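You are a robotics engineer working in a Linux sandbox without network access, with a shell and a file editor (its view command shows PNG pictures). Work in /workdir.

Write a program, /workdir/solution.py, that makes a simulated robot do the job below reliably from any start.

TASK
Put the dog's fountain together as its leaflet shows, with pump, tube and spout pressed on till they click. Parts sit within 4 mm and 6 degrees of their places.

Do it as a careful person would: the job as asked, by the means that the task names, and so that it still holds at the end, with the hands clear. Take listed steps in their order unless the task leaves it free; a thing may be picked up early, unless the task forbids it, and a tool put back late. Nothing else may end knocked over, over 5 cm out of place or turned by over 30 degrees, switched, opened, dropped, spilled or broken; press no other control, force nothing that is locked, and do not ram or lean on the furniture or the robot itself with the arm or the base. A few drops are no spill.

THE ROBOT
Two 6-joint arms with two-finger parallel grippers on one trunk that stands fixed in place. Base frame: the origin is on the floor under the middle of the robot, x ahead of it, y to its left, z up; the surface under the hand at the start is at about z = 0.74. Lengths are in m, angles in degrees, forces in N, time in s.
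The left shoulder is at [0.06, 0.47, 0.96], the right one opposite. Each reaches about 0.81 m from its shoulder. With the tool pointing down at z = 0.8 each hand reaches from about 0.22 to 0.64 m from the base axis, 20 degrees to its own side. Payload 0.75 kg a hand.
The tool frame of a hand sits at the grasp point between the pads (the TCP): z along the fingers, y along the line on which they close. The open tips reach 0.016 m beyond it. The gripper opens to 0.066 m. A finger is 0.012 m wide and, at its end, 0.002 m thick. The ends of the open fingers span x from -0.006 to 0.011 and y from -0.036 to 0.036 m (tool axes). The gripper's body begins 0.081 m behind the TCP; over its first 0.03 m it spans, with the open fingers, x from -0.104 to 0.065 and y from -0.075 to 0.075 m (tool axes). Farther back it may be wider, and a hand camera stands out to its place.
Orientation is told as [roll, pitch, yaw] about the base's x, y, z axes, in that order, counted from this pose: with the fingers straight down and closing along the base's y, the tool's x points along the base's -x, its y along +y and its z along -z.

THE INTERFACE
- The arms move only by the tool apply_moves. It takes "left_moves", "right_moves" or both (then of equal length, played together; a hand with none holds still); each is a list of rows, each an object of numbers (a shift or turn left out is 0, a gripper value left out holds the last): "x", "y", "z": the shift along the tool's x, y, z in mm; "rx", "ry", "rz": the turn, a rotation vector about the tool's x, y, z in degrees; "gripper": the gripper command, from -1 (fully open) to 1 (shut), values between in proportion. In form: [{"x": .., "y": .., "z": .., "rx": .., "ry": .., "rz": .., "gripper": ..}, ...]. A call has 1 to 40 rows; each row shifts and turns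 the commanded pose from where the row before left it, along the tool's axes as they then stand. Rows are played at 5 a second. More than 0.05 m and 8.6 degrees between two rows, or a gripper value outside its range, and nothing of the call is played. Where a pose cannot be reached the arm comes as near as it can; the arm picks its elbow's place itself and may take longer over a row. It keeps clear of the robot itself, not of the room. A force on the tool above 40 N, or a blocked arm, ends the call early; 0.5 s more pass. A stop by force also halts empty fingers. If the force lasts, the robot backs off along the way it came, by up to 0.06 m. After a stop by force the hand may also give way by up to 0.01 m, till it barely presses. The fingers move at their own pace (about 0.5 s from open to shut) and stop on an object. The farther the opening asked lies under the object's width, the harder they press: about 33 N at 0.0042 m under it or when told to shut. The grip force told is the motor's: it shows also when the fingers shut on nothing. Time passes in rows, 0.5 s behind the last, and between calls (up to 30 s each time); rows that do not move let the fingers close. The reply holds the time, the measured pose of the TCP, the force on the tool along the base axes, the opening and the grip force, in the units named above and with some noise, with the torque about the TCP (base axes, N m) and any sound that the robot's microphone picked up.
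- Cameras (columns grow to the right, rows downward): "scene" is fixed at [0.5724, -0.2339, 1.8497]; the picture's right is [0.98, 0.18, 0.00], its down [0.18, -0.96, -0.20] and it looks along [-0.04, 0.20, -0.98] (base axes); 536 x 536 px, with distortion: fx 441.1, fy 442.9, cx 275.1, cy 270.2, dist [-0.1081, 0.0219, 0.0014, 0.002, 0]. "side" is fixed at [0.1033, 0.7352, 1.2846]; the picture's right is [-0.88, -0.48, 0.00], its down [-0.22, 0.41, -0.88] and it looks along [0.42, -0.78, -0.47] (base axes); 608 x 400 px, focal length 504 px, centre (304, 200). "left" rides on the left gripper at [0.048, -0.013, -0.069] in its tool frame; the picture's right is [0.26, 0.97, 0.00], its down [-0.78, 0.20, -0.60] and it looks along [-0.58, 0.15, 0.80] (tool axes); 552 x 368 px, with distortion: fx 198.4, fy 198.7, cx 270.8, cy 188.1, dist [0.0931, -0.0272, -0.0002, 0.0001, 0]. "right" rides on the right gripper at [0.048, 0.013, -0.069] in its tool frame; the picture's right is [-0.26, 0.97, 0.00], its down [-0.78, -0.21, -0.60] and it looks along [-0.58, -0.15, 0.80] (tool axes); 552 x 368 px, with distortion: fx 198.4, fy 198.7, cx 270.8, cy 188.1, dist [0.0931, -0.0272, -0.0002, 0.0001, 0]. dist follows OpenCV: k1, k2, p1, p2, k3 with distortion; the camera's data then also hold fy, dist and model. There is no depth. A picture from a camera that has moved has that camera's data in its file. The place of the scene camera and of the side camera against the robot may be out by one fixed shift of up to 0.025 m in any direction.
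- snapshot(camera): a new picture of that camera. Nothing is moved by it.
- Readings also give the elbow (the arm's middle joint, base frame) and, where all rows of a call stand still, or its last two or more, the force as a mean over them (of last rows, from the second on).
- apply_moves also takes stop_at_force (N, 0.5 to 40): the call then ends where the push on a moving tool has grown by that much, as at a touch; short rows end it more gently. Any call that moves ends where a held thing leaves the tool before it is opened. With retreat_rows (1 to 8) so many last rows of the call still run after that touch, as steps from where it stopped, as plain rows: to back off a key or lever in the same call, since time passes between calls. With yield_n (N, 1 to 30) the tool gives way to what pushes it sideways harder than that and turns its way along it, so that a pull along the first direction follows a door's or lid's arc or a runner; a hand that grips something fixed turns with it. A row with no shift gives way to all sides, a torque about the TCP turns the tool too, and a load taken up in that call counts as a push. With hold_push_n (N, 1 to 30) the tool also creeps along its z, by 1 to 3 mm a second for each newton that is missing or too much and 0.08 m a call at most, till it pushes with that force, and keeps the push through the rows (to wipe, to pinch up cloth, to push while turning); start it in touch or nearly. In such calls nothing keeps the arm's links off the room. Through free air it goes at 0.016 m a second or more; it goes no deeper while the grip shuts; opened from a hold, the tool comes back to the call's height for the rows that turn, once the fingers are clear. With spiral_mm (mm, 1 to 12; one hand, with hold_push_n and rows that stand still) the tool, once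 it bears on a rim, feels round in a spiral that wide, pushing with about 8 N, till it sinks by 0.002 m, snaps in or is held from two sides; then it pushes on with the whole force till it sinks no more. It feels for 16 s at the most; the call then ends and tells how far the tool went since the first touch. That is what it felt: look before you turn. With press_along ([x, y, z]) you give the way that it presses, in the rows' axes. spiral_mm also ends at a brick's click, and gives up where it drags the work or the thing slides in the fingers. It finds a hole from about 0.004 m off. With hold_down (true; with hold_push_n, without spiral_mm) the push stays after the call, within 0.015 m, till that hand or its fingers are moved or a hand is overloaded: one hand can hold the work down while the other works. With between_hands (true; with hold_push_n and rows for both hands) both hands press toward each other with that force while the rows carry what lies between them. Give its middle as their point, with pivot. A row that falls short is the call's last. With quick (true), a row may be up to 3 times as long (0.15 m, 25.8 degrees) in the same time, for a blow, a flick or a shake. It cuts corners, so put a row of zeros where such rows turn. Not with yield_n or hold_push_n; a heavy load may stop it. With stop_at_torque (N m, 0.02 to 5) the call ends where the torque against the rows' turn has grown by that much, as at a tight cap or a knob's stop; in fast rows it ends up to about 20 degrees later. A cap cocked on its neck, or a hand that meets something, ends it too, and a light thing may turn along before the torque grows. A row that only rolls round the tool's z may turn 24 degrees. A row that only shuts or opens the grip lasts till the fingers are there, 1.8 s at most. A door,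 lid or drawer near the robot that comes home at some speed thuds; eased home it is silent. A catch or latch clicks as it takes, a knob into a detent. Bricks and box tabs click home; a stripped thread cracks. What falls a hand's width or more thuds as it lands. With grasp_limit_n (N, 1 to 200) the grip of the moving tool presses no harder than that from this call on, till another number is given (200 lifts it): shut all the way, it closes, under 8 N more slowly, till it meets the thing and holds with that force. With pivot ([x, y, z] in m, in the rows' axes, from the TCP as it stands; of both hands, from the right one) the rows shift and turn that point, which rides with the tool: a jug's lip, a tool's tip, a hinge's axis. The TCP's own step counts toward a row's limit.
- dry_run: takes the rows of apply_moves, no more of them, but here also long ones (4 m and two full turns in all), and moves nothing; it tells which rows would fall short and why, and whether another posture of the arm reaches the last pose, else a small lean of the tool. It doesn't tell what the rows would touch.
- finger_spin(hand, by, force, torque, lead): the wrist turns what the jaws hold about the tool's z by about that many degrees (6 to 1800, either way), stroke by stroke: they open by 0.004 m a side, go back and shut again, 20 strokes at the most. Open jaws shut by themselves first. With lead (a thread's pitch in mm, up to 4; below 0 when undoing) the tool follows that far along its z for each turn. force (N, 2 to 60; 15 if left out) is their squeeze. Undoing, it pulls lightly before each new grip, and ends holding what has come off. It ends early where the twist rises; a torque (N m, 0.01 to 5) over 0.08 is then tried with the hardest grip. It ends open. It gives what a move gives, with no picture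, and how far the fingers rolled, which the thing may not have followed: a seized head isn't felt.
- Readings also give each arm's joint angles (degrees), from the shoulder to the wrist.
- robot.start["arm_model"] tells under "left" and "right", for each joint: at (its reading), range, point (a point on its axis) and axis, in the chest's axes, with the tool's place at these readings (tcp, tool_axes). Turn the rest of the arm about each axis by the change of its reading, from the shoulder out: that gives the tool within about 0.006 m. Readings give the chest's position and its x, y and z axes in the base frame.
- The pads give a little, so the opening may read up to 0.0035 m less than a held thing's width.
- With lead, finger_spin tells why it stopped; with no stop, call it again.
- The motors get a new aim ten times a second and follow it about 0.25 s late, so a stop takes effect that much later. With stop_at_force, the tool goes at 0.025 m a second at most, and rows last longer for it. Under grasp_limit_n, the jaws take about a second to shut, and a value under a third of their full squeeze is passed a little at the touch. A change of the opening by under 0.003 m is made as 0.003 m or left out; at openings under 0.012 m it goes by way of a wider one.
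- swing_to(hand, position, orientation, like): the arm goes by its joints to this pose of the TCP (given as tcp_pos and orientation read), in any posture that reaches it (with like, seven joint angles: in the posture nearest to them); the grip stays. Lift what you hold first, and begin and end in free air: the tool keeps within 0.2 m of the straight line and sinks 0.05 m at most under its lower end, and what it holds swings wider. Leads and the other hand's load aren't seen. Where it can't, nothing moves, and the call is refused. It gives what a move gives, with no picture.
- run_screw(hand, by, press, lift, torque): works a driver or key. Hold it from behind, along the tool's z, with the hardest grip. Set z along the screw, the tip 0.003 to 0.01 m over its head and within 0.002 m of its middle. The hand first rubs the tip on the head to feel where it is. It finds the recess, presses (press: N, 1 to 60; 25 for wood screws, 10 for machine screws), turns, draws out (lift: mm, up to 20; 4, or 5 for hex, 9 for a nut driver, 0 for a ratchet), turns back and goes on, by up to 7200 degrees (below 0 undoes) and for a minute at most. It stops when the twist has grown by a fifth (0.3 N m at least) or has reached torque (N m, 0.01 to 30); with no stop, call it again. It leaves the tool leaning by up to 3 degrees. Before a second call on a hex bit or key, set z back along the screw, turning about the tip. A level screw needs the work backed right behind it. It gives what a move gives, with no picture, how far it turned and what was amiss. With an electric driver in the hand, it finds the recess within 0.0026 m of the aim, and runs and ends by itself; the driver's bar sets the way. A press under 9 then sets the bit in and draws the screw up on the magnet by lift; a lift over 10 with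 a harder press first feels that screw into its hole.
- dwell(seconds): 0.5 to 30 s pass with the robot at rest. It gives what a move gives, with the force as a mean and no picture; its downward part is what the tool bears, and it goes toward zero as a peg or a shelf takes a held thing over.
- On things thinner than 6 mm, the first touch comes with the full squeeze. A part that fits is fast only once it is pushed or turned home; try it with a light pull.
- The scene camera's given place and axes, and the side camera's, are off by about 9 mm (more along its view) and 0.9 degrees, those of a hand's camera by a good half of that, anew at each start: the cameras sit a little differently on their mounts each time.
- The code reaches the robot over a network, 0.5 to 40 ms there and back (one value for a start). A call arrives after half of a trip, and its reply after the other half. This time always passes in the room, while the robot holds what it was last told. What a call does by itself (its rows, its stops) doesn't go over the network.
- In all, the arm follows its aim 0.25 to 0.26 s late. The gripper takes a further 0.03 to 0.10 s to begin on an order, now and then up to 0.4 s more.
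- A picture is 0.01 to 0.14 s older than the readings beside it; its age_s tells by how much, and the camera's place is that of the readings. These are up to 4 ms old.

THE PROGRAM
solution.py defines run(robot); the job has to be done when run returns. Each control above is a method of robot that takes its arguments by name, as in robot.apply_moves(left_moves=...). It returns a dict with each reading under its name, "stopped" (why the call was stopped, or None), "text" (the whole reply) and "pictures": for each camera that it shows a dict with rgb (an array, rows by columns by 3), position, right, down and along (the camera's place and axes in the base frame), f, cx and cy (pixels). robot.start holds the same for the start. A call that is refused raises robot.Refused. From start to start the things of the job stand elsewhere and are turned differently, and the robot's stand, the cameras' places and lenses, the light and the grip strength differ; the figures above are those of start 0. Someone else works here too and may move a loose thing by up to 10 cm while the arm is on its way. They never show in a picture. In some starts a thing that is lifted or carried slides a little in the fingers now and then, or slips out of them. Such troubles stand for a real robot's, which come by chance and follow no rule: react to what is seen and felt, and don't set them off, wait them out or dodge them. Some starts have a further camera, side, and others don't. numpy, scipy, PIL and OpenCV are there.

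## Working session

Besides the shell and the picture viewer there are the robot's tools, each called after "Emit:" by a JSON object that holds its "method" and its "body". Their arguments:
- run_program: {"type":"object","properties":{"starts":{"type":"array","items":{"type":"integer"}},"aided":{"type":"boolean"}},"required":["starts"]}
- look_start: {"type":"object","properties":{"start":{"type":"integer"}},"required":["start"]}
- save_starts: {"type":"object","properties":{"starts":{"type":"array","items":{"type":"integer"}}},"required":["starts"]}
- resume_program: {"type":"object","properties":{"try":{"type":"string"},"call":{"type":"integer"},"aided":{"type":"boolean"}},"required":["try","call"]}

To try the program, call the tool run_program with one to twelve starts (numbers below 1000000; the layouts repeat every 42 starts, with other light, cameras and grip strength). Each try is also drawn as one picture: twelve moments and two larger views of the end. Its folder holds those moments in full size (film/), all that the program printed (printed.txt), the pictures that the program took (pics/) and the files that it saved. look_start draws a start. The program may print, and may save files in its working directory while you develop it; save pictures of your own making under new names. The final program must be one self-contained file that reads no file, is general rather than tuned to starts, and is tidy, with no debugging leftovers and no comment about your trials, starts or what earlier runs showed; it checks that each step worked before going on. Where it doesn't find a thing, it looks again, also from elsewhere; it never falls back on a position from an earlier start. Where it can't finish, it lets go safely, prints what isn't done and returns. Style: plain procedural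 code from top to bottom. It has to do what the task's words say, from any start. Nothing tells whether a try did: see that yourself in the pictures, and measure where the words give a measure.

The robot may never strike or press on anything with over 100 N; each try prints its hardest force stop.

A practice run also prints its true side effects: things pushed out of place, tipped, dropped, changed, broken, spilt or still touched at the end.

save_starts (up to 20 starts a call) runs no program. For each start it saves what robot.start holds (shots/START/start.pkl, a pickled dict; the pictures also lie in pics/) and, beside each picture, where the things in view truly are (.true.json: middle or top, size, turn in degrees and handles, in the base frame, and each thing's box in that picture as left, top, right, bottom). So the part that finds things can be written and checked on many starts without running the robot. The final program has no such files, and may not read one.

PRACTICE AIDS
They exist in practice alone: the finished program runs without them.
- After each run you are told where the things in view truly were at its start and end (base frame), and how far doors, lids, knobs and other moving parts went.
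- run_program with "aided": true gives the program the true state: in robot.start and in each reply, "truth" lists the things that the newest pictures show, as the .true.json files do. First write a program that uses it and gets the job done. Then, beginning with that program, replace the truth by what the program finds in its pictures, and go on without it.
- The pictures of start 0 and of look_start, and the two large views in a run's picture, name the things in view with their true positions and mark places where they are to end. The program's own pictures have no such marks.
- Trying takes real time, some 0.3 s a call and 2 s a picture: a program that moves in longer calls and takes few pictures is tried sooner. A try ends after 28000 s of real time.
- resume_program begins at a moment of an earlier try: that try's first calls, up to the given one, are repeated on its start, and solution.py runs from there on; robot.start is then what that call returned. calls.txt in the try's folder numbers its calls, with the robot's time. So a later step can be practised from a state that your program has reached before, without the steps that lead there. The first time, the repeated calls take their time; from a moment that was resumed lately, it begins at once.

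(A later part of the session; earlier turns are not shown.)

```bash
cd /workdir/work; cat src/p6* src/p7*
```

```text
# ---------------------------------------------------------------- getting about

def held_by(hand):
    return next((name for name, stay in world.parts.items() if stay.base == hand), None)


def safe_height(hand):
    """The height of the TCP from which hand and load pass over everything."""
    load = held_by(hand)
    top = max([BOARD_TOP + SHAPES["tube"].height] + [corners_of(name)[:, 2].max() for name in world.parts if name != load])
    hang = tool_pose(hand)[2, 3] - corners_of(load)[:, 2].min() if load else 0
    return top + max(hang, TIP) + 0.03


def rise(hand):
    now = tool_pose(hand)
    if now[2, 3] < safe_height(hand) - 8 * MM:
        glide(hand, raised(now, safe_height(hand) - now[2, 3]), 0.02)


def travel(hand, goal):
    """Up, across with the joints turning evenly, and down to the goal."""
    rise(hand)
    if world.arms[hand].adrift:
        anchor(hand)
    first, last = tool_pose(hand), within_reach(hand, raised(goal, max(0, safe_height(hand) - goal[2, 3])))
    start, end = world.arms[hand].q, joints_for(hand, last)
    count = int(max(gap_between(first, last)[0] / 0.035, np.abs(end - start).max() / (6 * DEG))) + 1
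    poses = []
    for share in np.arange(1, count + 1) / count:
        pose = tool_pose(hand, start + share * (end - start))
        poses.append(within_reach(hand, raised(pose, first[2, 3] + share * (last[2, 3] - first[2, 3]) - pose[2, 3])))
    follow(hand, poses)
    if last[2, 3] > goal[2, 3]:
        glide(hand, goal, 0.02)


def park(hand):
    """Out of the way of the other arm and of the scene camera."""
    heading = np.sign(SHOULDER[hand][1]) * 25 * DEG
    pose = pose_of(SHOULDER[hand] + about_z(heading) @ [0.25, 0, 0.02], hand_axes(heading))
    if gap_between(tool_pose(hand), pose)[0] > 0.06:
        travel(hand, pose)


def take_turn(hand):
    park(HANDS[1 - HANDS.index(hand)])


def viewpoint(hand, point, spin, lean, distance):
    """A pose from which the hand's camera sees a point clear of the fingers."""
    axes = hand_axes(bearing(hand, point) + spin * DEG, lean * DEG)
    pose = pose_of(point - axes @ (distance * unit(np.array([-0.22, 0, 1])) + mount(hand)[:3, 3]), axes)
    return within_reach(hand, raised(pose, max(0, safe_height(hand) + 0.01 - pose[2, 3])))


def distance_from(hand, point):
    return np.linalg.norm(np.asarray(point)[..., :2] - SHOULDER[hand][:2], axis=-1)
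# ---------------------------------------------------------------- planning

def fitting(mate, seat, entries, home, grip, width, reach, relay, clicks=False, sides=(0,)):
    """How a part goes onto its mate, all in mm: the height of its foot above the basin's, the heights above
    that at which it enters something and under which it is in, the height and width at which it is held,
    how far beyond the arm's easy reach it can be fitted, and the cost of setting it down on the way."""
    return SimpleNamespace(mate=mate, seats=[pose_of([x * MM, 0, seat * MM]) for x in sides], entries=np.array(entries) * MM,
                           home=home * MM, grip=grip * MM, width=width * MM, reach=reach * MM, relay=relay, clicks=clicks)


FITTINGS = {"pump": fitting("basin", 6, [4], 3.3, 19, 39.8, 65, 1.5, clicks=True),
            "ring": fitting("pump", 11, [25], 6, 15, 57.6, 65, 1.5),
            "tube": fitting("pump", 36, [10], 4.5, 42, 16, 115, 5, clicks=True),
            "tray": fitting("tube", 46, [66, 29], 6, 19, 29.5, 115, 3),
            "filter": fitting("tray", 50.4, [3.5], 2.5, 13.5, 52, 115, 1.5, sides=(-56, 56)),
            "plate": fitting("tube", 68, [44, 7], 4.5, 22, 31.5, 125, 3),
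            "cap": fitting("tube", 102, [10], 5, 20, 41.5, 125, 1.5, clicks=True)}
ORDER = ("pump", "ring", "tube", "tray", "first filter", "second filter", "plate", "cap")
EASY_REACH = 0.58
MIDDLE = np.array([0.42, 0])                         # of the ground that both hands reach
HAND_BOXES = (((-27, 27), (-80, 80), (-99, -71)), ((40, 67), (-30, 30), (-88, -61)),
              ((-125, -45), (-35, 35), (-140, -92)), ((-40, 40), (-40, 40), (-200, -110)))
HAND_BODY = np.concatenate([np.stack(np.meshgrid(*[np.linspace(low, high, (high - low) // 18 + 2) for low, high in box]), -1).reshape(-1, 3)
                            for box in HAND_BOXES]) * MM
HEADINGS = np.arange(0, 360, 10) * DEG


def opening_for(name):
    """How wide the jaws open round a thing; less if it lies, as it may then be close to something."""
    if name == "basin":
        return 0.035
    return min(OPEN, FITTINGS[kind_of(name)].width + (0.01 if tilt_of(place_of(name)) > 45 * DEG else 0.018))


def hand_points(width):
    corners = finger_corners(width)
    rings = np.concatenate([corners, (corners + np.roll(corners, 1, axis=2)) / 2], axis=2)
    return np.concatenate([np.linspace(rings[:, :-1], rings[:, 1:], 4, endpoint=False).reshape(-1, 3), HAND_BODY])


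def layout(name, pose):
    """Where everything is if this thing is at that pose."""
    carried = {other: pose @ stay.pose for other, stay in world.parts.items() if stay.base == name}
    places = {**{other: place_of(other) for other in world.parts}, **carried, name: pose}
    return {**places, "corners": places["basin"]}


def clearance(tools, width, places):
    """The least gap between the hand at each of these poses and the things in their places."""
    points = np.einsum("nij,pj->npi", tools[:, :3, :3], hand_points(width)) + tools[:, None, :3, 3]
    gaps = points[..., 2] - (BOARD_TOP - 0.01)
    for name, pose in places.items():
        form, local = SHAPES[kind_of(name)], apply(inverse(pose), points)
        near = (np.abs(local[..., 0]) < form.half[0] + 0.015) & (np.abs(local[..., 1]) < form.half[1] + 0.015)
        near &= local[..., 2] < form.height + 0.015
        gaps[near] = np.minimum(gaps[near], distance_to(kind_of(name), local[near]))
    return gaps.min(1)


def effort(hand, tools, slack=0.0):
    """How awkward these poses are for an arm, which must also be able to come to them from above."""
    lean, q = np.arccos(np.clip(-tools[..., 2, 2], -1, 1)) / DEG, joints_for(hand, tools) / DEG
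    straightness = np.interp(stretch(hand, tools), [0.55, 0.562, 0.575, REACH], [0, 0.1, 0.45, 3])   # it makes the arm's aim unsteady
    costs = straightness + (lean / 30) ** 2 + (q[..., 5] / 110) ** 2 + (q[..., 3] / 50) ** 2
    able = (lean < 58 + 1000 * slack) & reachable(hand, tools, slack) & reachable(hand, raised(tools, 0.05), slack)
    return np.where(able, costs, np.inf)


def pose_costs(hand, tools, width, places, slack=0.0, lifts=(0,)):
    """The cost of each of these poses of the hand, among things in their places. Slack eases the margins;
    the hand must also be clear when it is lifted by so much."""
    costs, gaps = effort(hand, tools, slack), np.full(tools.shape[:-2], RIM)
    for pose in world.shunned:
        likeness = np.sum(tools[..., :3, :3] * pose[:3, :3], axis=(-2, -1)) - 3
        costs += 4 * np.exp(3 * likeness) * (np.linalg.norm(tools[..., :3, 3] - pose[:3, 3], axis=-1) < 0.02)
    for lift in lifts:
        if (able := np.isfinite(costs)).any():
            gaps[able] = np.minimum(gaps[able], clearance(raised(tools[able], lift), width, places))
            costs[gaps < 1.5 * MM - slack / 2] = np.inf
    return costs + (np.maximum(0, 9 * MM - gaps) / (4 * MM)) ** 2


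def grasp_costs(hand, name, pose, grasps, slack=0.0):
    """The cost of each way to hold a thing at this pose; a grasp is the tool's pose in the thing's frame."""
    return pose_costs(hand, pose @ grasps, opening_for(name), layout(name, pose), slack, (0, 0.01, 0.025) if is_askew(pose) else (0,))


def grasp_at(point, heading, lean):
    return pose_of(point, hand_axes(heading, lean)) @ pose_of(-PINCH)


def grasps_of(name, pose):
    """By heading and manner. The jaws close across the part's axis; one that has fallen over may be taken
    from any side, at other heights and by the very tips. The camera must not look straight down the tube."""
    kind = kind_of(name)
    leans, heights, depths = np.arange(-20, 56, 5), [FITTINGS[kind].grip], [0]
    if is_askew(pose):
        leans, depths = np.arange(-180, 180, 5), [0, -5.5 * MM]
        heights += {"tube": [0.012, 0.027, 0.054, 0.064], "cap": [0.015], "filter": [0.007]}.get(kind, [])
    if kind == "tube":
        leans = leans[np.abs(wrap(leans + 30, 180)) >= 20]
    manners = [grasp_at([0, 0, height], 0, lean * DEG) @ pose_of([0, 0, depth]) for lean in leans for height in heights for depth in depths]
    return np.array([pose_of(0, about_z(heading)) for heading in HEADINGS])[:, None] @ manners


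def cheapest(plans):
    return min((plan for plan in plans if plan and np.isfinite(plan.cost)), key=lambda plan: plan.cost, default=None)


def plan_move(name, source, targets, slack=0.0):
    """The easiest way to take a part from one pose to any of some others in one hand, or None."""
    grasps, plans = grasps_of(name, source), []
    for hand in HANDS:
        taking = grasp_costs(hand, name, source, grasps, slack)
        manners = np.isfinite(taking).any(0)
        for target in targets if manners.any() else []:
            giving = grasp_costs(hand, name, target, grasps[:, manners])
            giving = giving.min(0) if SHAPES[kind_of(name)].round else np.minimum(giving, np.roll(giving, len(HEADINGS) // 2, 0))
            costs = taking[:, manners] + giving
            best = np.unravel_index(np.argmin(costs), costs.shape)
            plans.append(SimpleNamespace(hand=hand, grasp=grasps[:, manners][best], target=target, cost=costs[best]))
    return cheapest(plans)


def free_seats(name):
    taken = [world.parts[other].pose for other in world.done if kind_of(other) == kind_of(name)]
    return [seat for seat in FITTINGS[kind_of(name)].seats if all(gap_between(seat, pose)[0] > 0.03 for pose in taken)]


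def plan_fitting(name, source):
    """The easiest way from a pose into a free seat, or None."""
    return plan_move(name, source, [place_of("basin") @ seat for seat in free_seats(name)])


def plan_release(hand, name, targets):
    """The easiest way to hold the part in a hand at one of these poses or their like turns, or None."""
    turns = np.array([pose_of(0, about_z(yaw)) for yaw in (HEADINGS if SHAPES[kind_of(name)].round else (0, np.pi))])
    places, plans = layout(name, place_of(name)), []
    del places[name]
    for target in targets:
        costs = pose_costs(hand, target @ turns @ inverse(world.parts[name].pose), opening_for(name), places, 6 * MM)
        plans.append(SimpleNamespace(target=target @ turns[np.argmin(costs)], cost=costs.min()))
    return cheapest(plans)


def room_at(name, places, yaw):
    """The gap that an upright thing would leave to all others at each of these places."""
    form = SHAPES[kind_of(name)]
    gaps = np.full(places.shape[:-1], 0.1)
    for other, stay in world.parts.items():
        if other not in (name, "board") and stay.base is None:
            offsets = corners_of(other)[:, :2] - places[..., None, :]
            gaps = np.minimum(gaps, beyond_footprint(kind_of(name), pose_of(0, about_z(yaw)), offsets).min(-1))
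            gaps = np.minimum(gaps, beyond_footprint(stay.kind, stay.pose, places) - form.half.min())
    return gaps


def strain(distance, kind):
    """A rough cost of working on a part at this distance from the shoulder."""
    share = np.maximum(distance - EASY_REACH, 0) / FITTINGS[kind].reach
    return 3 * share ** 2 + 40 * np.maximum(share - 1, 0)


def free_places(name, aside=False):
    """Poses on the board where a part could stand on its way to the basin, or out of the way; the handiest first."""
    kind, source, places = kind_of(name), place_of(name), GROUND[::8, ::8].reshape(-1, 2)
    form = SHAPES[kind]
    places = places[beyond_footprint("board", place_of("board"), places) < -min(form.half[0] + 0.015, 0.05)]
    first = min(HANDS, key=lambda hand: distance_from(hand, source[:3, 3]))
    rough = np.min([strain(distance_from(hand, places), "pump") + strain(distance_from(hand, place_of("basin")[:3, 3]), kind) for hand in HANDS], axis=0)
    if aside:
        rough = np.where(np.linalg.norm(places - MIDDLE, axis=1) < 0.22, np.inf, 0)
    rough += strain(distance_from(first, places), "cap") + np.linalg.norm(places - source[:2, 3], axis=1)
    choices = []
    for yaw in [0] if form.round else np.arange(0, 180, 20) * DEG:
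        room = room_at(name, places, yaw)
        costs = np.where(room > 0.012, rough + (np.maximum(0, 0.06 - room) / 0.03) ** 2, np.inf)
        for _ in range(6 if form.round else 1):
            best = np.argmin(costs)
            choices.append((costs[best], pose_of([*places[best], BOARD_TOP], about_z(yaw))))
            costs[np.linalg.norm(places - places[best], axis=1) < 0.04] = np.inf
    return [spot for cost, spot in sorted(choices, key=lambda choice: choice[0]) if np.isfinite(cost)]


def plan_relay(name, direct_cost):
    """The easiest way to a free place from which the part is then much easier to fit, or None."""
    plans = []
    for spot in free_places(name):
        if (plan := plan_move(name, place_of(name), [spot])) and (onward := plan_fitting(name, spot)):
            plan.cost += onward.cost
            if onward.cost < direct_cost - 3 and plan.cost < direct_cost + 2:
                plans.append(plan)
    return cheapest(plans)


def plan_clearing():
    """A small part that takes up the ground between the arms, and a way to put it aside; else two Nones."""
    away = {name: np.linalg.norm(place_of(name)[:2, 3] - MIDDLE) for name in ORDER
            if name not in world.done and SHAPES[kind_of(name)].round and name != "tube"}
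    for name in sorted(away, key=away.get):
        if away[name] < 0.2 and (plan := plan_move(name, place_of(name), free_places(name, aside=True))):
            return name, plan
    return None, None


def askew_places(name):
    """Sets of poses at the free places: upright, then leaning ever more. A tube that does not stand, lies."""
    kind, spots = kind_of(name), free_places(name)
    yield spots
    for tilt in () if not SHAPES[kind].round else (90,) if kind == "tube" else (15, 30, 45, 60, 75, 90, 100, 145, 180):
        yield [lying(kind, spot[:3, 3], tilt * DEG, heading) for spot in spots[:3] for heading in HEADINGS[::3]]


def plan_righting(name, slack):
    """The way to a free place that leaves a fallen part the most upright, or else best placed for that."""
    kind, source = kind_of(name), place_of(name)
    if not any(np.isfinite(grasp_costs(hand, name, source, grasps_of(name, source), slack)).any() for hand in HANDS):
        return None
    for spots in askew_places(name):
        if spots and tilt_of(spots[0]) > max(tilt_of(source) - 20 * DEG, 80 * DEG):
            onward = [plan_move(name, spot, [lying(kind, np.r_[spot[:2, 3], BOARD_TOP], tilt_of(spot) - (90 if kind == "tube" else 60) * DEG, 0)])
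                      for spot in spots]
            spots = [spot for spot, plan in zip(spots, onward) if plan and plan.cost < cheapest(onward).cost + 3]
        if plan := plan_move(name, source, spots, slack):
            return plan
    return None


def plan_stroke(hand):
    """Poses of the shut fingers that draw the high side of a wedged ring outward from within, or None."""
    ring = place_of("ring")
    frame = pose_of(place_of("pump")[:3, 3], about_z(np.arctan2(-ring[1, 2], -ring[0, 2])))
    edge = apply(inverse(frame) @ ring, 0.0215 * unit(ring[2, :3] * [1, 1, 0]) + [0, 0, 0.022]) / MM
    over_nipple = [(x, 0, 43 + (11 - x) / 3) for x in np.arange(11, edge[0] - 11, -4)[::-1]]
    way = apply(frame, MM * np.array(over_nipple + [(11.5, 0, 36), (15, 0, 35), (18.5, 0, 34.5), (22, 0, 34), (22, 0, 34)]))
    tools = np.array([pose_of(way[-1], frame[:3, :3] @ about_y(aside * DEG) @ hand_axes(heading * DEG, lean * DEG))
                      for heading in (-100, -90, -80, 80, 90, 100) for lean in range(-30, 31, 5) for aside in range(-20, 21, 10)])
    tools = tools @ pose_of(-FINGERTIPS)
    places = {name: place_of(name) for name in world.parts if name not in ("ring", "pump")}
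    costs = pose_costs(hand, tools, 0, places) + (tools[:, :3, 2] @ frame[:3, 0] / 0.2) ** 2
    return [shifted(tools[np.argmin(costs)], point - way[-1]) for point in way] if np.isfinite(costs.min()) else None


def basin_costs(places, yaw, names):
    """A rough cost of fitting these parts with the basin at each of the places."""
    total = (np.maximum(0, 0.04 - room_at("basin", places, yaw)) / 0.035) ** 2
    for name in names:
        kind, source = kind_of(name), place_of(name)[:3, 3]
        for seat in FITTINGS[kind].seats:
            away = {hand: distance_from(hand, places + (about_z(yaw) @ seat[:3, 3])[:2]) for hand in HANDS}
            ways = [strain(np.maximum(away[hand], distance_from(hand, source)), kind) for hand in HANDS]
            ways += [strain(away[hand], kind) + FITTINGS[kind].relay for hand in HANDS]
            total += np.min(ways, axis=0) / len(FITTINGS[kind].seats)
    return total


def basin_grasps():
    """Pinches of the basin's wall."""
    x, y = SHAPES["basin"].half - 2 * MM
    walls = [([along, side * y, 0.062], 0) for side in (-1, 1) for along in (-0.05, 0, 0.05)]
    walls += [([side * x, along, 0.062], 90) for side in (-1, 1) for along in (-0.03, 0, 0.03)]
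    return np.array([grasp_at(point, (heading + flip) * DEG, lean * DEG)
                     for point, heading in walls for flip in (0, 180) for lean in (-10, 0, 10, 20, 30)])


def plan_shift(names, gain):
    """A slide of the basin to where these parts are easier to fit, if one is worth that much; else None."""
    now = place_of("basin")
    shifts = np.stack(np.meshgrid(*[np.arange(-0.2, 0.201, 0.01)] * 2), -1).reshape(-1, 2)
    shifts = shifts[beyond_footprint("board", place_of("board"), now[:2, 3] + shifts) < -0.04]
    present = basin_costs(now[None, :2, 3], yaw_of(now), names)[0]
    least_room = min(0.012, room_at("basin", now[None, :2, 3], yaw_of(now))[0] - MM)
    choices = []
    for swing in np.arange(-45, 46, 15) * DEG:
        costs = basin_costs(now[:2, 3] + shifts, yaw_of(now) + swing, names) + 3 * np.linalg.norm(shifts, axis=1) + 0.7 * abs(swing)
        free = np.flatnonzero(costs < present - gain)
        for share in np.linspace(1, 0.1, 10):
            free = free[room_at("basin", now[:2, 3] + share * shifts[free], yaw_of(now) + share * swing) > (0.012 if share == 1 else least_room)]
        choices += [(costs[i], pose_of(now[:3, 3] + [*shifts[i], 0], about_z(swing) @ now[:3, :3])) for i in free]
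    grasps = basin_grasps()
    off_middle = np.abs(grasps @ np.r_[PINCH, 1])[:, :2].min(1)
    taking = {hand: grasp_costs(hand, "basin", now, grasps) + off_middle / 0.05 for hand in HANDS}
    for _, target in sorted(choices, key=lambda choice: choice[0])[:150]:
        plans = []
        for hand in HANDS:
            if len(able := np.flatnonzero(np.isfinite(taking[hand]))):
                costs = taking[hand][able] + grasp_costs(hand, "basin", target, grasps[able])
                plans.append(SimpleNamespace(hand=hand, grasp=grasps[able[np.argmin(costs)]], target=target, cost=costs.min()))
        if plan := cheapest(plans):
            return plan
    return None
```

```bash
cd /workdir/work; cat src/p8* src/p4*
```

```text
# ---------------------------------------------------------------- looking

# How a part may have moved since it was last seen: if loose; if in a hand or on the basin; at any time in a hand.
SHIFTS = [doubt(8, 1, 1, 4)]
SLIPS = [doubt(1, 1, 1, 11), doubt(1, 3, 9, 3), doubt(1, 9, 3, 3), doubt(4, 8, 12, 5)]
CREEP = np.r_[np.array([0.25, 0.15, 2.5]) * MM, np.array([0.5, 1.5, 1.5]) * DEG]
# A ring that has caught on the pump: its tilt, and how far its middle is then beside and above the pump's foot.
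WEDGES = np.array([(12, 1.3, 27.5), (17, 2.2, 29.5), (22, 3.7, 30), (29, 6, 30.5), (36, 8.6, 30), (45, 15, 29.5), (54, 20, 29)]) * [DEG, MM, MM]


def picture(camera):
    """Pictures lag behind the readings, so the arms come to rest first."""
    take_readings(world.robot.dwell(seconds=0.5))
    reply = world.robot.snapshot(camera=camera)
    listen(reply)
    return view_from(camera, reply["pictures"][camera])


def is_expected(fit):
    return fit is not None and fit.surprise < 25


def resting_stay(name):
    """The stay that changes when this part is moved: a fitted part goes with the basin."""
    return world.parts["basin" if name in world.done else name]


def lose(name):
    """Forget where a part is, but not where it was."""
    world.losses.insert(0, (name, middle_of(kind_of(name), place_of(name))[:2]))
    del world.parts[name]


def refute(name):
    """What was taken for this part is something else."""
    world.refuted.append((kind_of(name), place_of(name)))
    lose(name)


def loosen(stay, deviation):
    """Allow for a thing having shifted by about so much since it was last seen."""
    pose = stay.pose
    if stay.base is None:
        pose, at_rest = resting(stay.kind, pose)
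        deviation = np.r_[deviation[:2], at_rest[2:5], deviation[5]]
    loosened = new_stay(stay.name, pose, deviation, stay.base)
    loosened.seen = stay.seen
    return loosened


def look(hand, *wanted, fingers=False):
    """Learn from all that a hand's camera shows. Returns whether it shows the wanted things."""
    view = picture(hand)
    if fingers:
        sight_fingers(view)
    eye, missing = camera_pose(view)[:3, 3], set(wanted)
    names = [name for name in PARTS if name in world.parts and world.parts[name].base in (None, "basin", hand)]
    for name in sorted(names, key=lambda name: np.linalg.norm(place_of(name)[:3, 3] - eye) ** 2 / SHAPES[kind_of(name)].half[0]):
        before, fit = dict(world.parts), sight(view, name)
        stay, mover = world.parts[name], resting_stay(name)
        for deviation in (SHIFTS if mover.base is None else SLIPS) if name in wanted else ():
            if not is_expected(fit):
                loosen(mover, deviation)
                fit = sight(view, name)
        if is_expected(fit) and fit.matched > 15 and (stay.seen or stay.base or is_convincing(view, stay.kind, fit)):
            record(view, world.parts[name], fit)
            resting_stay(name).seen = True
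            missing.discard(name)
            if fingers or name in wanted:
                solve(2)
        else:
            world.parts = before
    solve(2)
    for name in missing:
        resting_stay(name).seen = False
    return not missing


def look_for_wedge(hand):
    """Whether the ring is seen to have caught on the pump; if so, its place is taken from the picture."""
    world.parts.pop("ring", None)
    look(hand)
    view, pump = picture(hand), place_of("pump")
    leaning = [pose_of([beside, 0, above], about_y(tilt)) @ pose_of([0, 0, -0.011]) for tilt, beside, above in WEDGES]
    groups = [[pump @ pose_of(0, about_z(heading)) @ pose for heading in HEADINGS[::2]] for pose in leaning]
    fit = best_fit(view, "ring", groups + [[place_of("basin") @ FITTINGS["ring"].seats[0]]], doubt(1, 1.2, 2, 3))
    if fit and fit.share > 0.55 and tilt_of(pose := camera_pose(view) @ fit.pose) > 8 * DEG:
        record(view, new_stay("ring", pose, doubt(2, 2, 3, 2)), fit)
        world.parts["ring"].seen = True
    return "ring" in world.parts


def look_at(hand, name, spin=0, lean=15, distance=0.24, **options):
    take_turn(hand)
    travel(hand, viewpoint(hand, middle_of(kind_of(name), place_of(name)), spin, lean, distance))
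    return look(hand, name, **options)


def nearest_hand(place):
    return min(HANDS, key=lambda hand: distance_from(hand, place))


def fountain_top():
    """The large part by which the fountain shows from above."""
    return next((name for name in ("plate", "tray") if name in world.done), "basin")


def loose_parts():
    """The fountain as far as it is built, and the parts that are not yet fitted."""
    return [fountain_top()] + [name for name in PARTS[1:] if name not in world.done]


def overlook():
    """With both arms out of the way, bring the loose parts' places up to date from the scene camera."""
    for hand in HANDS:
        park(hand)
    view = picture("scene")
    if "board" not in world.parts and not find_board(view):
        raise Trouble("the board is not in sight")
    gone = [name for name in loose_parts() if name not in world.parts or not is_expected(sight(view, name))]
    former = {name: world.parts.pop(name) for name in gone if name != fountain_top() and name in world.parts}
    for name in gone:
        if name in former and is_askew(former[name].pose) or not find(view, name) and name in former:
            world.parts[name] = former[name]
            former[name].seen = False
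    return view


def sweep(name, overview):
    """Search for a part with the hands' cameras, from ever other sides: at the likely places, then all along the board."""
    places = lost_at(name)[:2]
    places += changed_places(overview) if world.overview else []
    places += [place_of("basin")[:2, 3]] * 3 if "basin" in world.parts else []
    places += list(spots(overview, name))[:3]
    places += [apply(place_of("board"), [x, y, 0])[:2] for y in (0.3, 0.1, -0.1, -0.3) for x in (-0.08, 0.08)]
    for place in places:
        hand = nearest_hand(place)
        take_turn(hand)
        travel(hand, viewpoint(hand, np.r_[place, BOARD_TOP], next(world.spins), -3, 0.26 if SHAPES[kind_of(name)].round else 0.33))
        if find(picture(hand), name, [place]):
            return True
    return False


def verify(name):
    """Whether a part has been seen from near by where it is taken to be, or can be seen there now."""
    if name not in world.parts:
        return False
    hand = nearest_hand(place_of(name)[:3, 3])
    angles = ((70, -5), (-60, 0), (130, -5), (-130, -5), (0, -10)) if is_askew(place_of(name)) else ((0, 15), (40, 25))
    return resting_stay(name).seen or any(look_at(hand, name, spin, lean) for spin, lean in angles)


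def locate(name, overview):
    """Whether a part can be made sure of: where it is taken to be, at the next likeliest places, or after a search."""
    for count in range(9):
        if verify(name):
            return True
        refuted = name in world.parts and name != fountain_top()
        if refuted:
            refute(name)
        if not (refuted and count < 2 and find(overview, name) or sweep(name, overview)):
            break
    return False


def is_buried(name):
    """Whether a small part is taken to be under a large one that has fallen on it, and which is fitted first."""
    earlier = [other for other in ("tray", "plate") if other in world.parts and other not in world.done
               and name in ORDER[ORDER.index(other) + 1:]]
    return name in world.parts and any(beyond_footprint(other, place_of(other), place_of(name)[:3, 3]) < 0.01 for other in earlier)


def survey():
    """Make sure of where the loose parts are: found from above and seen from near by."""
    view = overlook()
    missing = next((name for name in loose_parts() if not (is_buried(name) or locate(name, view))), None)
    world.refuted.clear()
    if missing:
        raise Trouble(f"the {missing} is not in sight")
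    world.overview = view


def get_bearings():
    """Learn each arm's errors by looking at a large part from several sides."""
    overlook()
    for hand in HANDS:
        large = [name for name in ("tray", "plate", "basin") if name in world.parts]
        if not large:
            raise Trouble("the fountain's parts are not in sight")
        name = min(large, key=lambda name: distance_from(hand, place_of(name)[:3, 3]))
        for spin, lean in ((0, 15), (70, 0), (-45, 30)):
            look_at(hand, name, spin, lean, fingers=True)
        take_turn(hand)
        travel(hand, viewpoint(hand, apply(place_of("board"), [-0.06, 0, 0]), 0, 15, 0.24))
        look(hand)
    survey()
    new_stay("peg", place_of("tube"), doubt(1, 1, 1, 1))
# ---------------------------------------------------------------- what is where
#
# A stay is a thing at rest in one place: in the room, on the basin or in a hand. A sighting is its pose
# in one picture. All sightings together give the stays' poses and the errors of arms and cameras.

BOARD_TOP = 0.750
ARM_DOUBT = np.r_[np.array([1.2, 0.6, 0.6, 3, 3, 3]) * DEG,   # joints
                  np.array([7, 7, 3]) * MM,                   # shoulder's place
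                  [4.5 * MM] * 3, [0.4 * DEG] * 3]            # camera on its mount
SCENE_DOUBT = np.r_[[18 * MM] * 3, [1.0 * DEG] * 3]
FIRST_DOUBT = np.r_[ARM_DOUBT, ARM_DOUBT, SCENE_DOUBT]
CAMERA_COLUMNS = {"left": np.arange(15), "right": np.arange(15, 30), "scene": np.arange(30, 36)}


def doubt(across, height, tilt, yaw):
    """Standard deviations of a pose, from mm and degrees."""
    return np.array([across * MM, across * MM, height * MM, tilt * DEG, tilt * DEG, yaw * DEG])


def mount(hand):
    """The hand's camera in the tool's frame."""
    return world.arms[hand].mount @ pose_from(world.arms[hand].error[9:])


def camera_pose(view):
    if view.camera in HANDS:
        return tool_pose(view.camera, view.q) @ mount(view.camera)
    return view.given @ pose_from(world.scene_error)


def kind_of(name):
    return name.split()[-1]


def spread_of(kind, pose, deviation):
    """The covariance of a loose thing's pose, from deviations along its own axes, or level ones if it is askew."""
    frame = adjoint(inverse(pose) @ pose_of(middle_of(kind, pose))) if is_askew(pose) else np.eye(6)
    return frame * deviation ** 2 @ frame.T


def new_stay(name, pose, deviation, base=None):
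    """From now on the thing is taken to be here; the pose is given in the frame of its base.

    In a hand the deviations are those of the point between the fingertips: across the jaws, along them and upward."""
    spread = spread_of(kind_of(name), pose, deviation)
    if base in HANDS:
        up = unit(tool_pose(base)[2, :3] * [1, 0, 1])
        frame = adjoint(inverse(pose) @ pose_of(PINCH, np.array([np.cross([0, 1, 0], up), [0, 1, 0], up]).T))
        spread = frame * deviation ** 2 @ frame.T
    stay = SimpleNamespace(name=name, kind=kind_of(name), pose=pose, guess=pose, base=base, seen=False,
                           weight=np.linalg.inv(spread), columns=len(world.spread) + np.arange(6))
    world.stays.append(stay)
    world.parts[name] = stay
    world.spread = block_diag(world.spread, spread)
    return stay


def place_of(name):
    stay = world.parts[name]
    if stay.base is None:
        return stay.pose
    return (tool_pose(stay.base) if stay.base in HANDS else place_of(stay.base)) @ stay.pose


def corners_of(name):
    return apply(place_of(name), SHAPES[kind_of(name)].hull)


def predict(view, stay, carrier):
    """A stay's pose in a camera's frame, and its rates of change with the unknowns in the given columns."""
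    hand, columns = view.camera, [CAMERA_COLUMNS[view.camera]]
    if hand in HANDS and (stay is None or stay.base == hand):
        pose = inverse(mount(hand)) @ (np.eye(4) if stay is None else stay.pose)
        rates = [np.zeros((6, 9)), -adjoint(inverse(pose))]
    else:
        place = stay.pose if carrier is None else carrier.pose @ stay.pose
        pose, rates = inverse(camera_pose(view)) @ place, []
        if hand in HANDS:
            moves = np.hstack([jacobian(hand, view.q, np.zeros(3)), np.eye(6, 3)])
            rates.append(-adjoint(inverse(place)) @ moves)
        rates.append(-adjoint(inverse(pose)))
    if stay is not None:
        rates.append(np.eye(6))
        columns.append(stay.columns)
    if carrier is not None:
        rates.append(adjoint(inverse(stay.pose)))
        columns.append(carrier.columns)
    return pose, np.hstack(rates), np.concatenate(columns)


def carrier_of(stay):
    return world.parts.get(stay.base)


def record(view, stay, fit):
    """Keep a sighting, trusted no further than the shapes and the arm's model deserve."""
    size = SHAPES[stay.kind].half.min() if stay else 0.03
    ray = inverse(fit.pose)[:3, 3]
    noise = np.diag(np.r_[[0.3 * MM if view.camera in HANDS else 1.5 * MM] * 3, [0.1 * DEG + 0.3 * MM / size] * 3] ** 2)
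    noise[:3, :3] += np.outer(ray, ray) * ((0.3 * MM + 0.2 * np.linalg.norm(ray) / view.focal[0]) / size) ** 2
    information = np.linalg.solve(np.eye(6) + fit.information @ noise, fit.information)
    world.sightings.append(SimpleNamespace(view=SimpleNamespace(camera=view.camera, q=view.q, given=view.given), stay=stay,
                                           carrier=stay and carrier_of(stay), pose=fit.pose, information=information))


def solve(rounds=3):
    """Least squares over all sightings; one that disagrees with the rest counts for less."""
    for _ in range(rounds):
        errors = [world.arms[hand].error for hand in HANDS] + [world.scene_error]
        normal = block_diag(np.diag(FIRST_DOUBT ** -2), *[stay.weight for stay in world.stays])
        pull = -normal @ np.concatenate(errors + [step_from(inverse(stay.guess) @ stay.pose) for stay in world.stays])
        for sighting in world.sightings:
            pose, rates, columns = predict(sighting.view, sighting.stay, sighting.carrier)
            miss = step_from(inverse(pose) @ sighting.pose)
            fresh = not hasattr(sighting, "trust")
            sighting.trust = 1 if fresh else 1 / (1 + miss @ sighting.information @ miss / 20)
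            weighted = sighting.trust * rates.T @ sighting.information
            normal[np.ix_(columns, columns)] += weighted @ rates
            pull[columns] += weighted @ miss
        step = np.linalg.solve(normal, pull)
        for error, columns in zip(errors, CAMERA_COLUMNS.values()):
            error += step[columns]
        for stay in world.stays:
            stay.pose = stay.pose @ pose_from(step[stay.columns])
    world.spread = np.linalg.inv(normal)


def shown_edges(view, name, pose):
    """The edges of a thing at this pose in the camera's frame that no other thing hides."""
    eye = inverse(pose)[:3, 3]
    edges = edges_of(kind_of(name), eye)
    if name == "ring" and name in world.parts and (stay := world.parts[name]).base in HANDS:
        # Nipped by the jaws, the ring is an oval.
        across = stay.pose[1, :3]
        edges[:, 0] -= np.outer(edges[:, 0] @ across, across) * max(0, 1 - world.arms[stay.base].width / 0.0568)
    edges = edges[apply(pose, edges[:, 0])[:, 2] > 0.015]
    for other, stay in world.parts.items():
        if other not in (name, "board", "peg"):
            frame = inverse(place_of(other)) @ (place_of(name) if {name, other} <= {"basin", *world.done} else camera_pose(view) @ pose)
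            edges = edges[~blocked(stay.kind, apply(frame, edges[:, 0]), apply(frame, eye), 0.5 * MM)]
    return edges


def sight(view, name, slack=doubt(0.7, 0.7, 0.4, 0.4)):
    """Look for a thing near where it should be; returns the fit if it is there."""
    stay = world.parts[name]
    guess, rates, columns = predict(view, stay, carrier_of(stay))
    spread = rates @ world.spread[np.ix_(columns, columns)] @ rates.T
    if SHAPES[stay.kind].round:
        spread[5] = spread[:, 5] = 0
    fit = match(view, lambda pose: shown_edges(view, name, pose), [guess], spread + np.diag(slack ** 2))
    if fit:
        miss = step_from(inverse(guess) @ fit.pose)
        fit.surprise = miss @ np.linalg.solve(np.eye(6) + fit.information @ (spread + np.diag(doubt(0.7, 1, 1, 0.5) ** 2)), fit.information) @ miss
    return fit if fit and fit.share > 0.45 else None


def sight_fingers(view):
    """The fingers show where the camera sits on the hand."""
    guess, rates, columns = predict(view, None, None)
    spread = rates @ world.spread[np.ix_(columns, columns)] @ rates.T + np.diag(doubt(0.3, 0.3, 0.2, 0.2) ** 2)
    cover(view, 0)
    fit = match(view, lambda pose: finger_edges(view.width), [guess], spread)
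    if fit and fit.share > 0.5:
        record(view, None, fit)
        solve()
    view.slopes.clear()
    cover(view, 3)
    return fit


def start_knowledge(start):
    world.arms = {hand: SimpleNamespace(error=np.zeros(15), trim=np.zeros((2, 6)), forward=np.ones(6, bool), adrift=True)
                  for hand in HANDS}
    world.scene_error, world.overview, world.clicks, world.done = np.zeros(6), None, 0, []
    world.spins = cycle((0, 110, -110, 55, -55))
    world.parts, world.stays, world.sightings = {}, [], []
    world.refuted, world.shunned, world.losses, world.fumbles = [], [], [], []
    world.spread = np.diag(FIRST_DOUBT ** 2)
    take_readings(start)
    for hand, arm in world.arms.items():
        picture = start["pictures"][hand]
        axes = squared(np.array([picture["right"], picture["down"], picture["along"]]).T)
        arm.command, arm.mount = arm.q, inverse(tool_pose(hand)) @ pose_of(picture["position"], axes)
```

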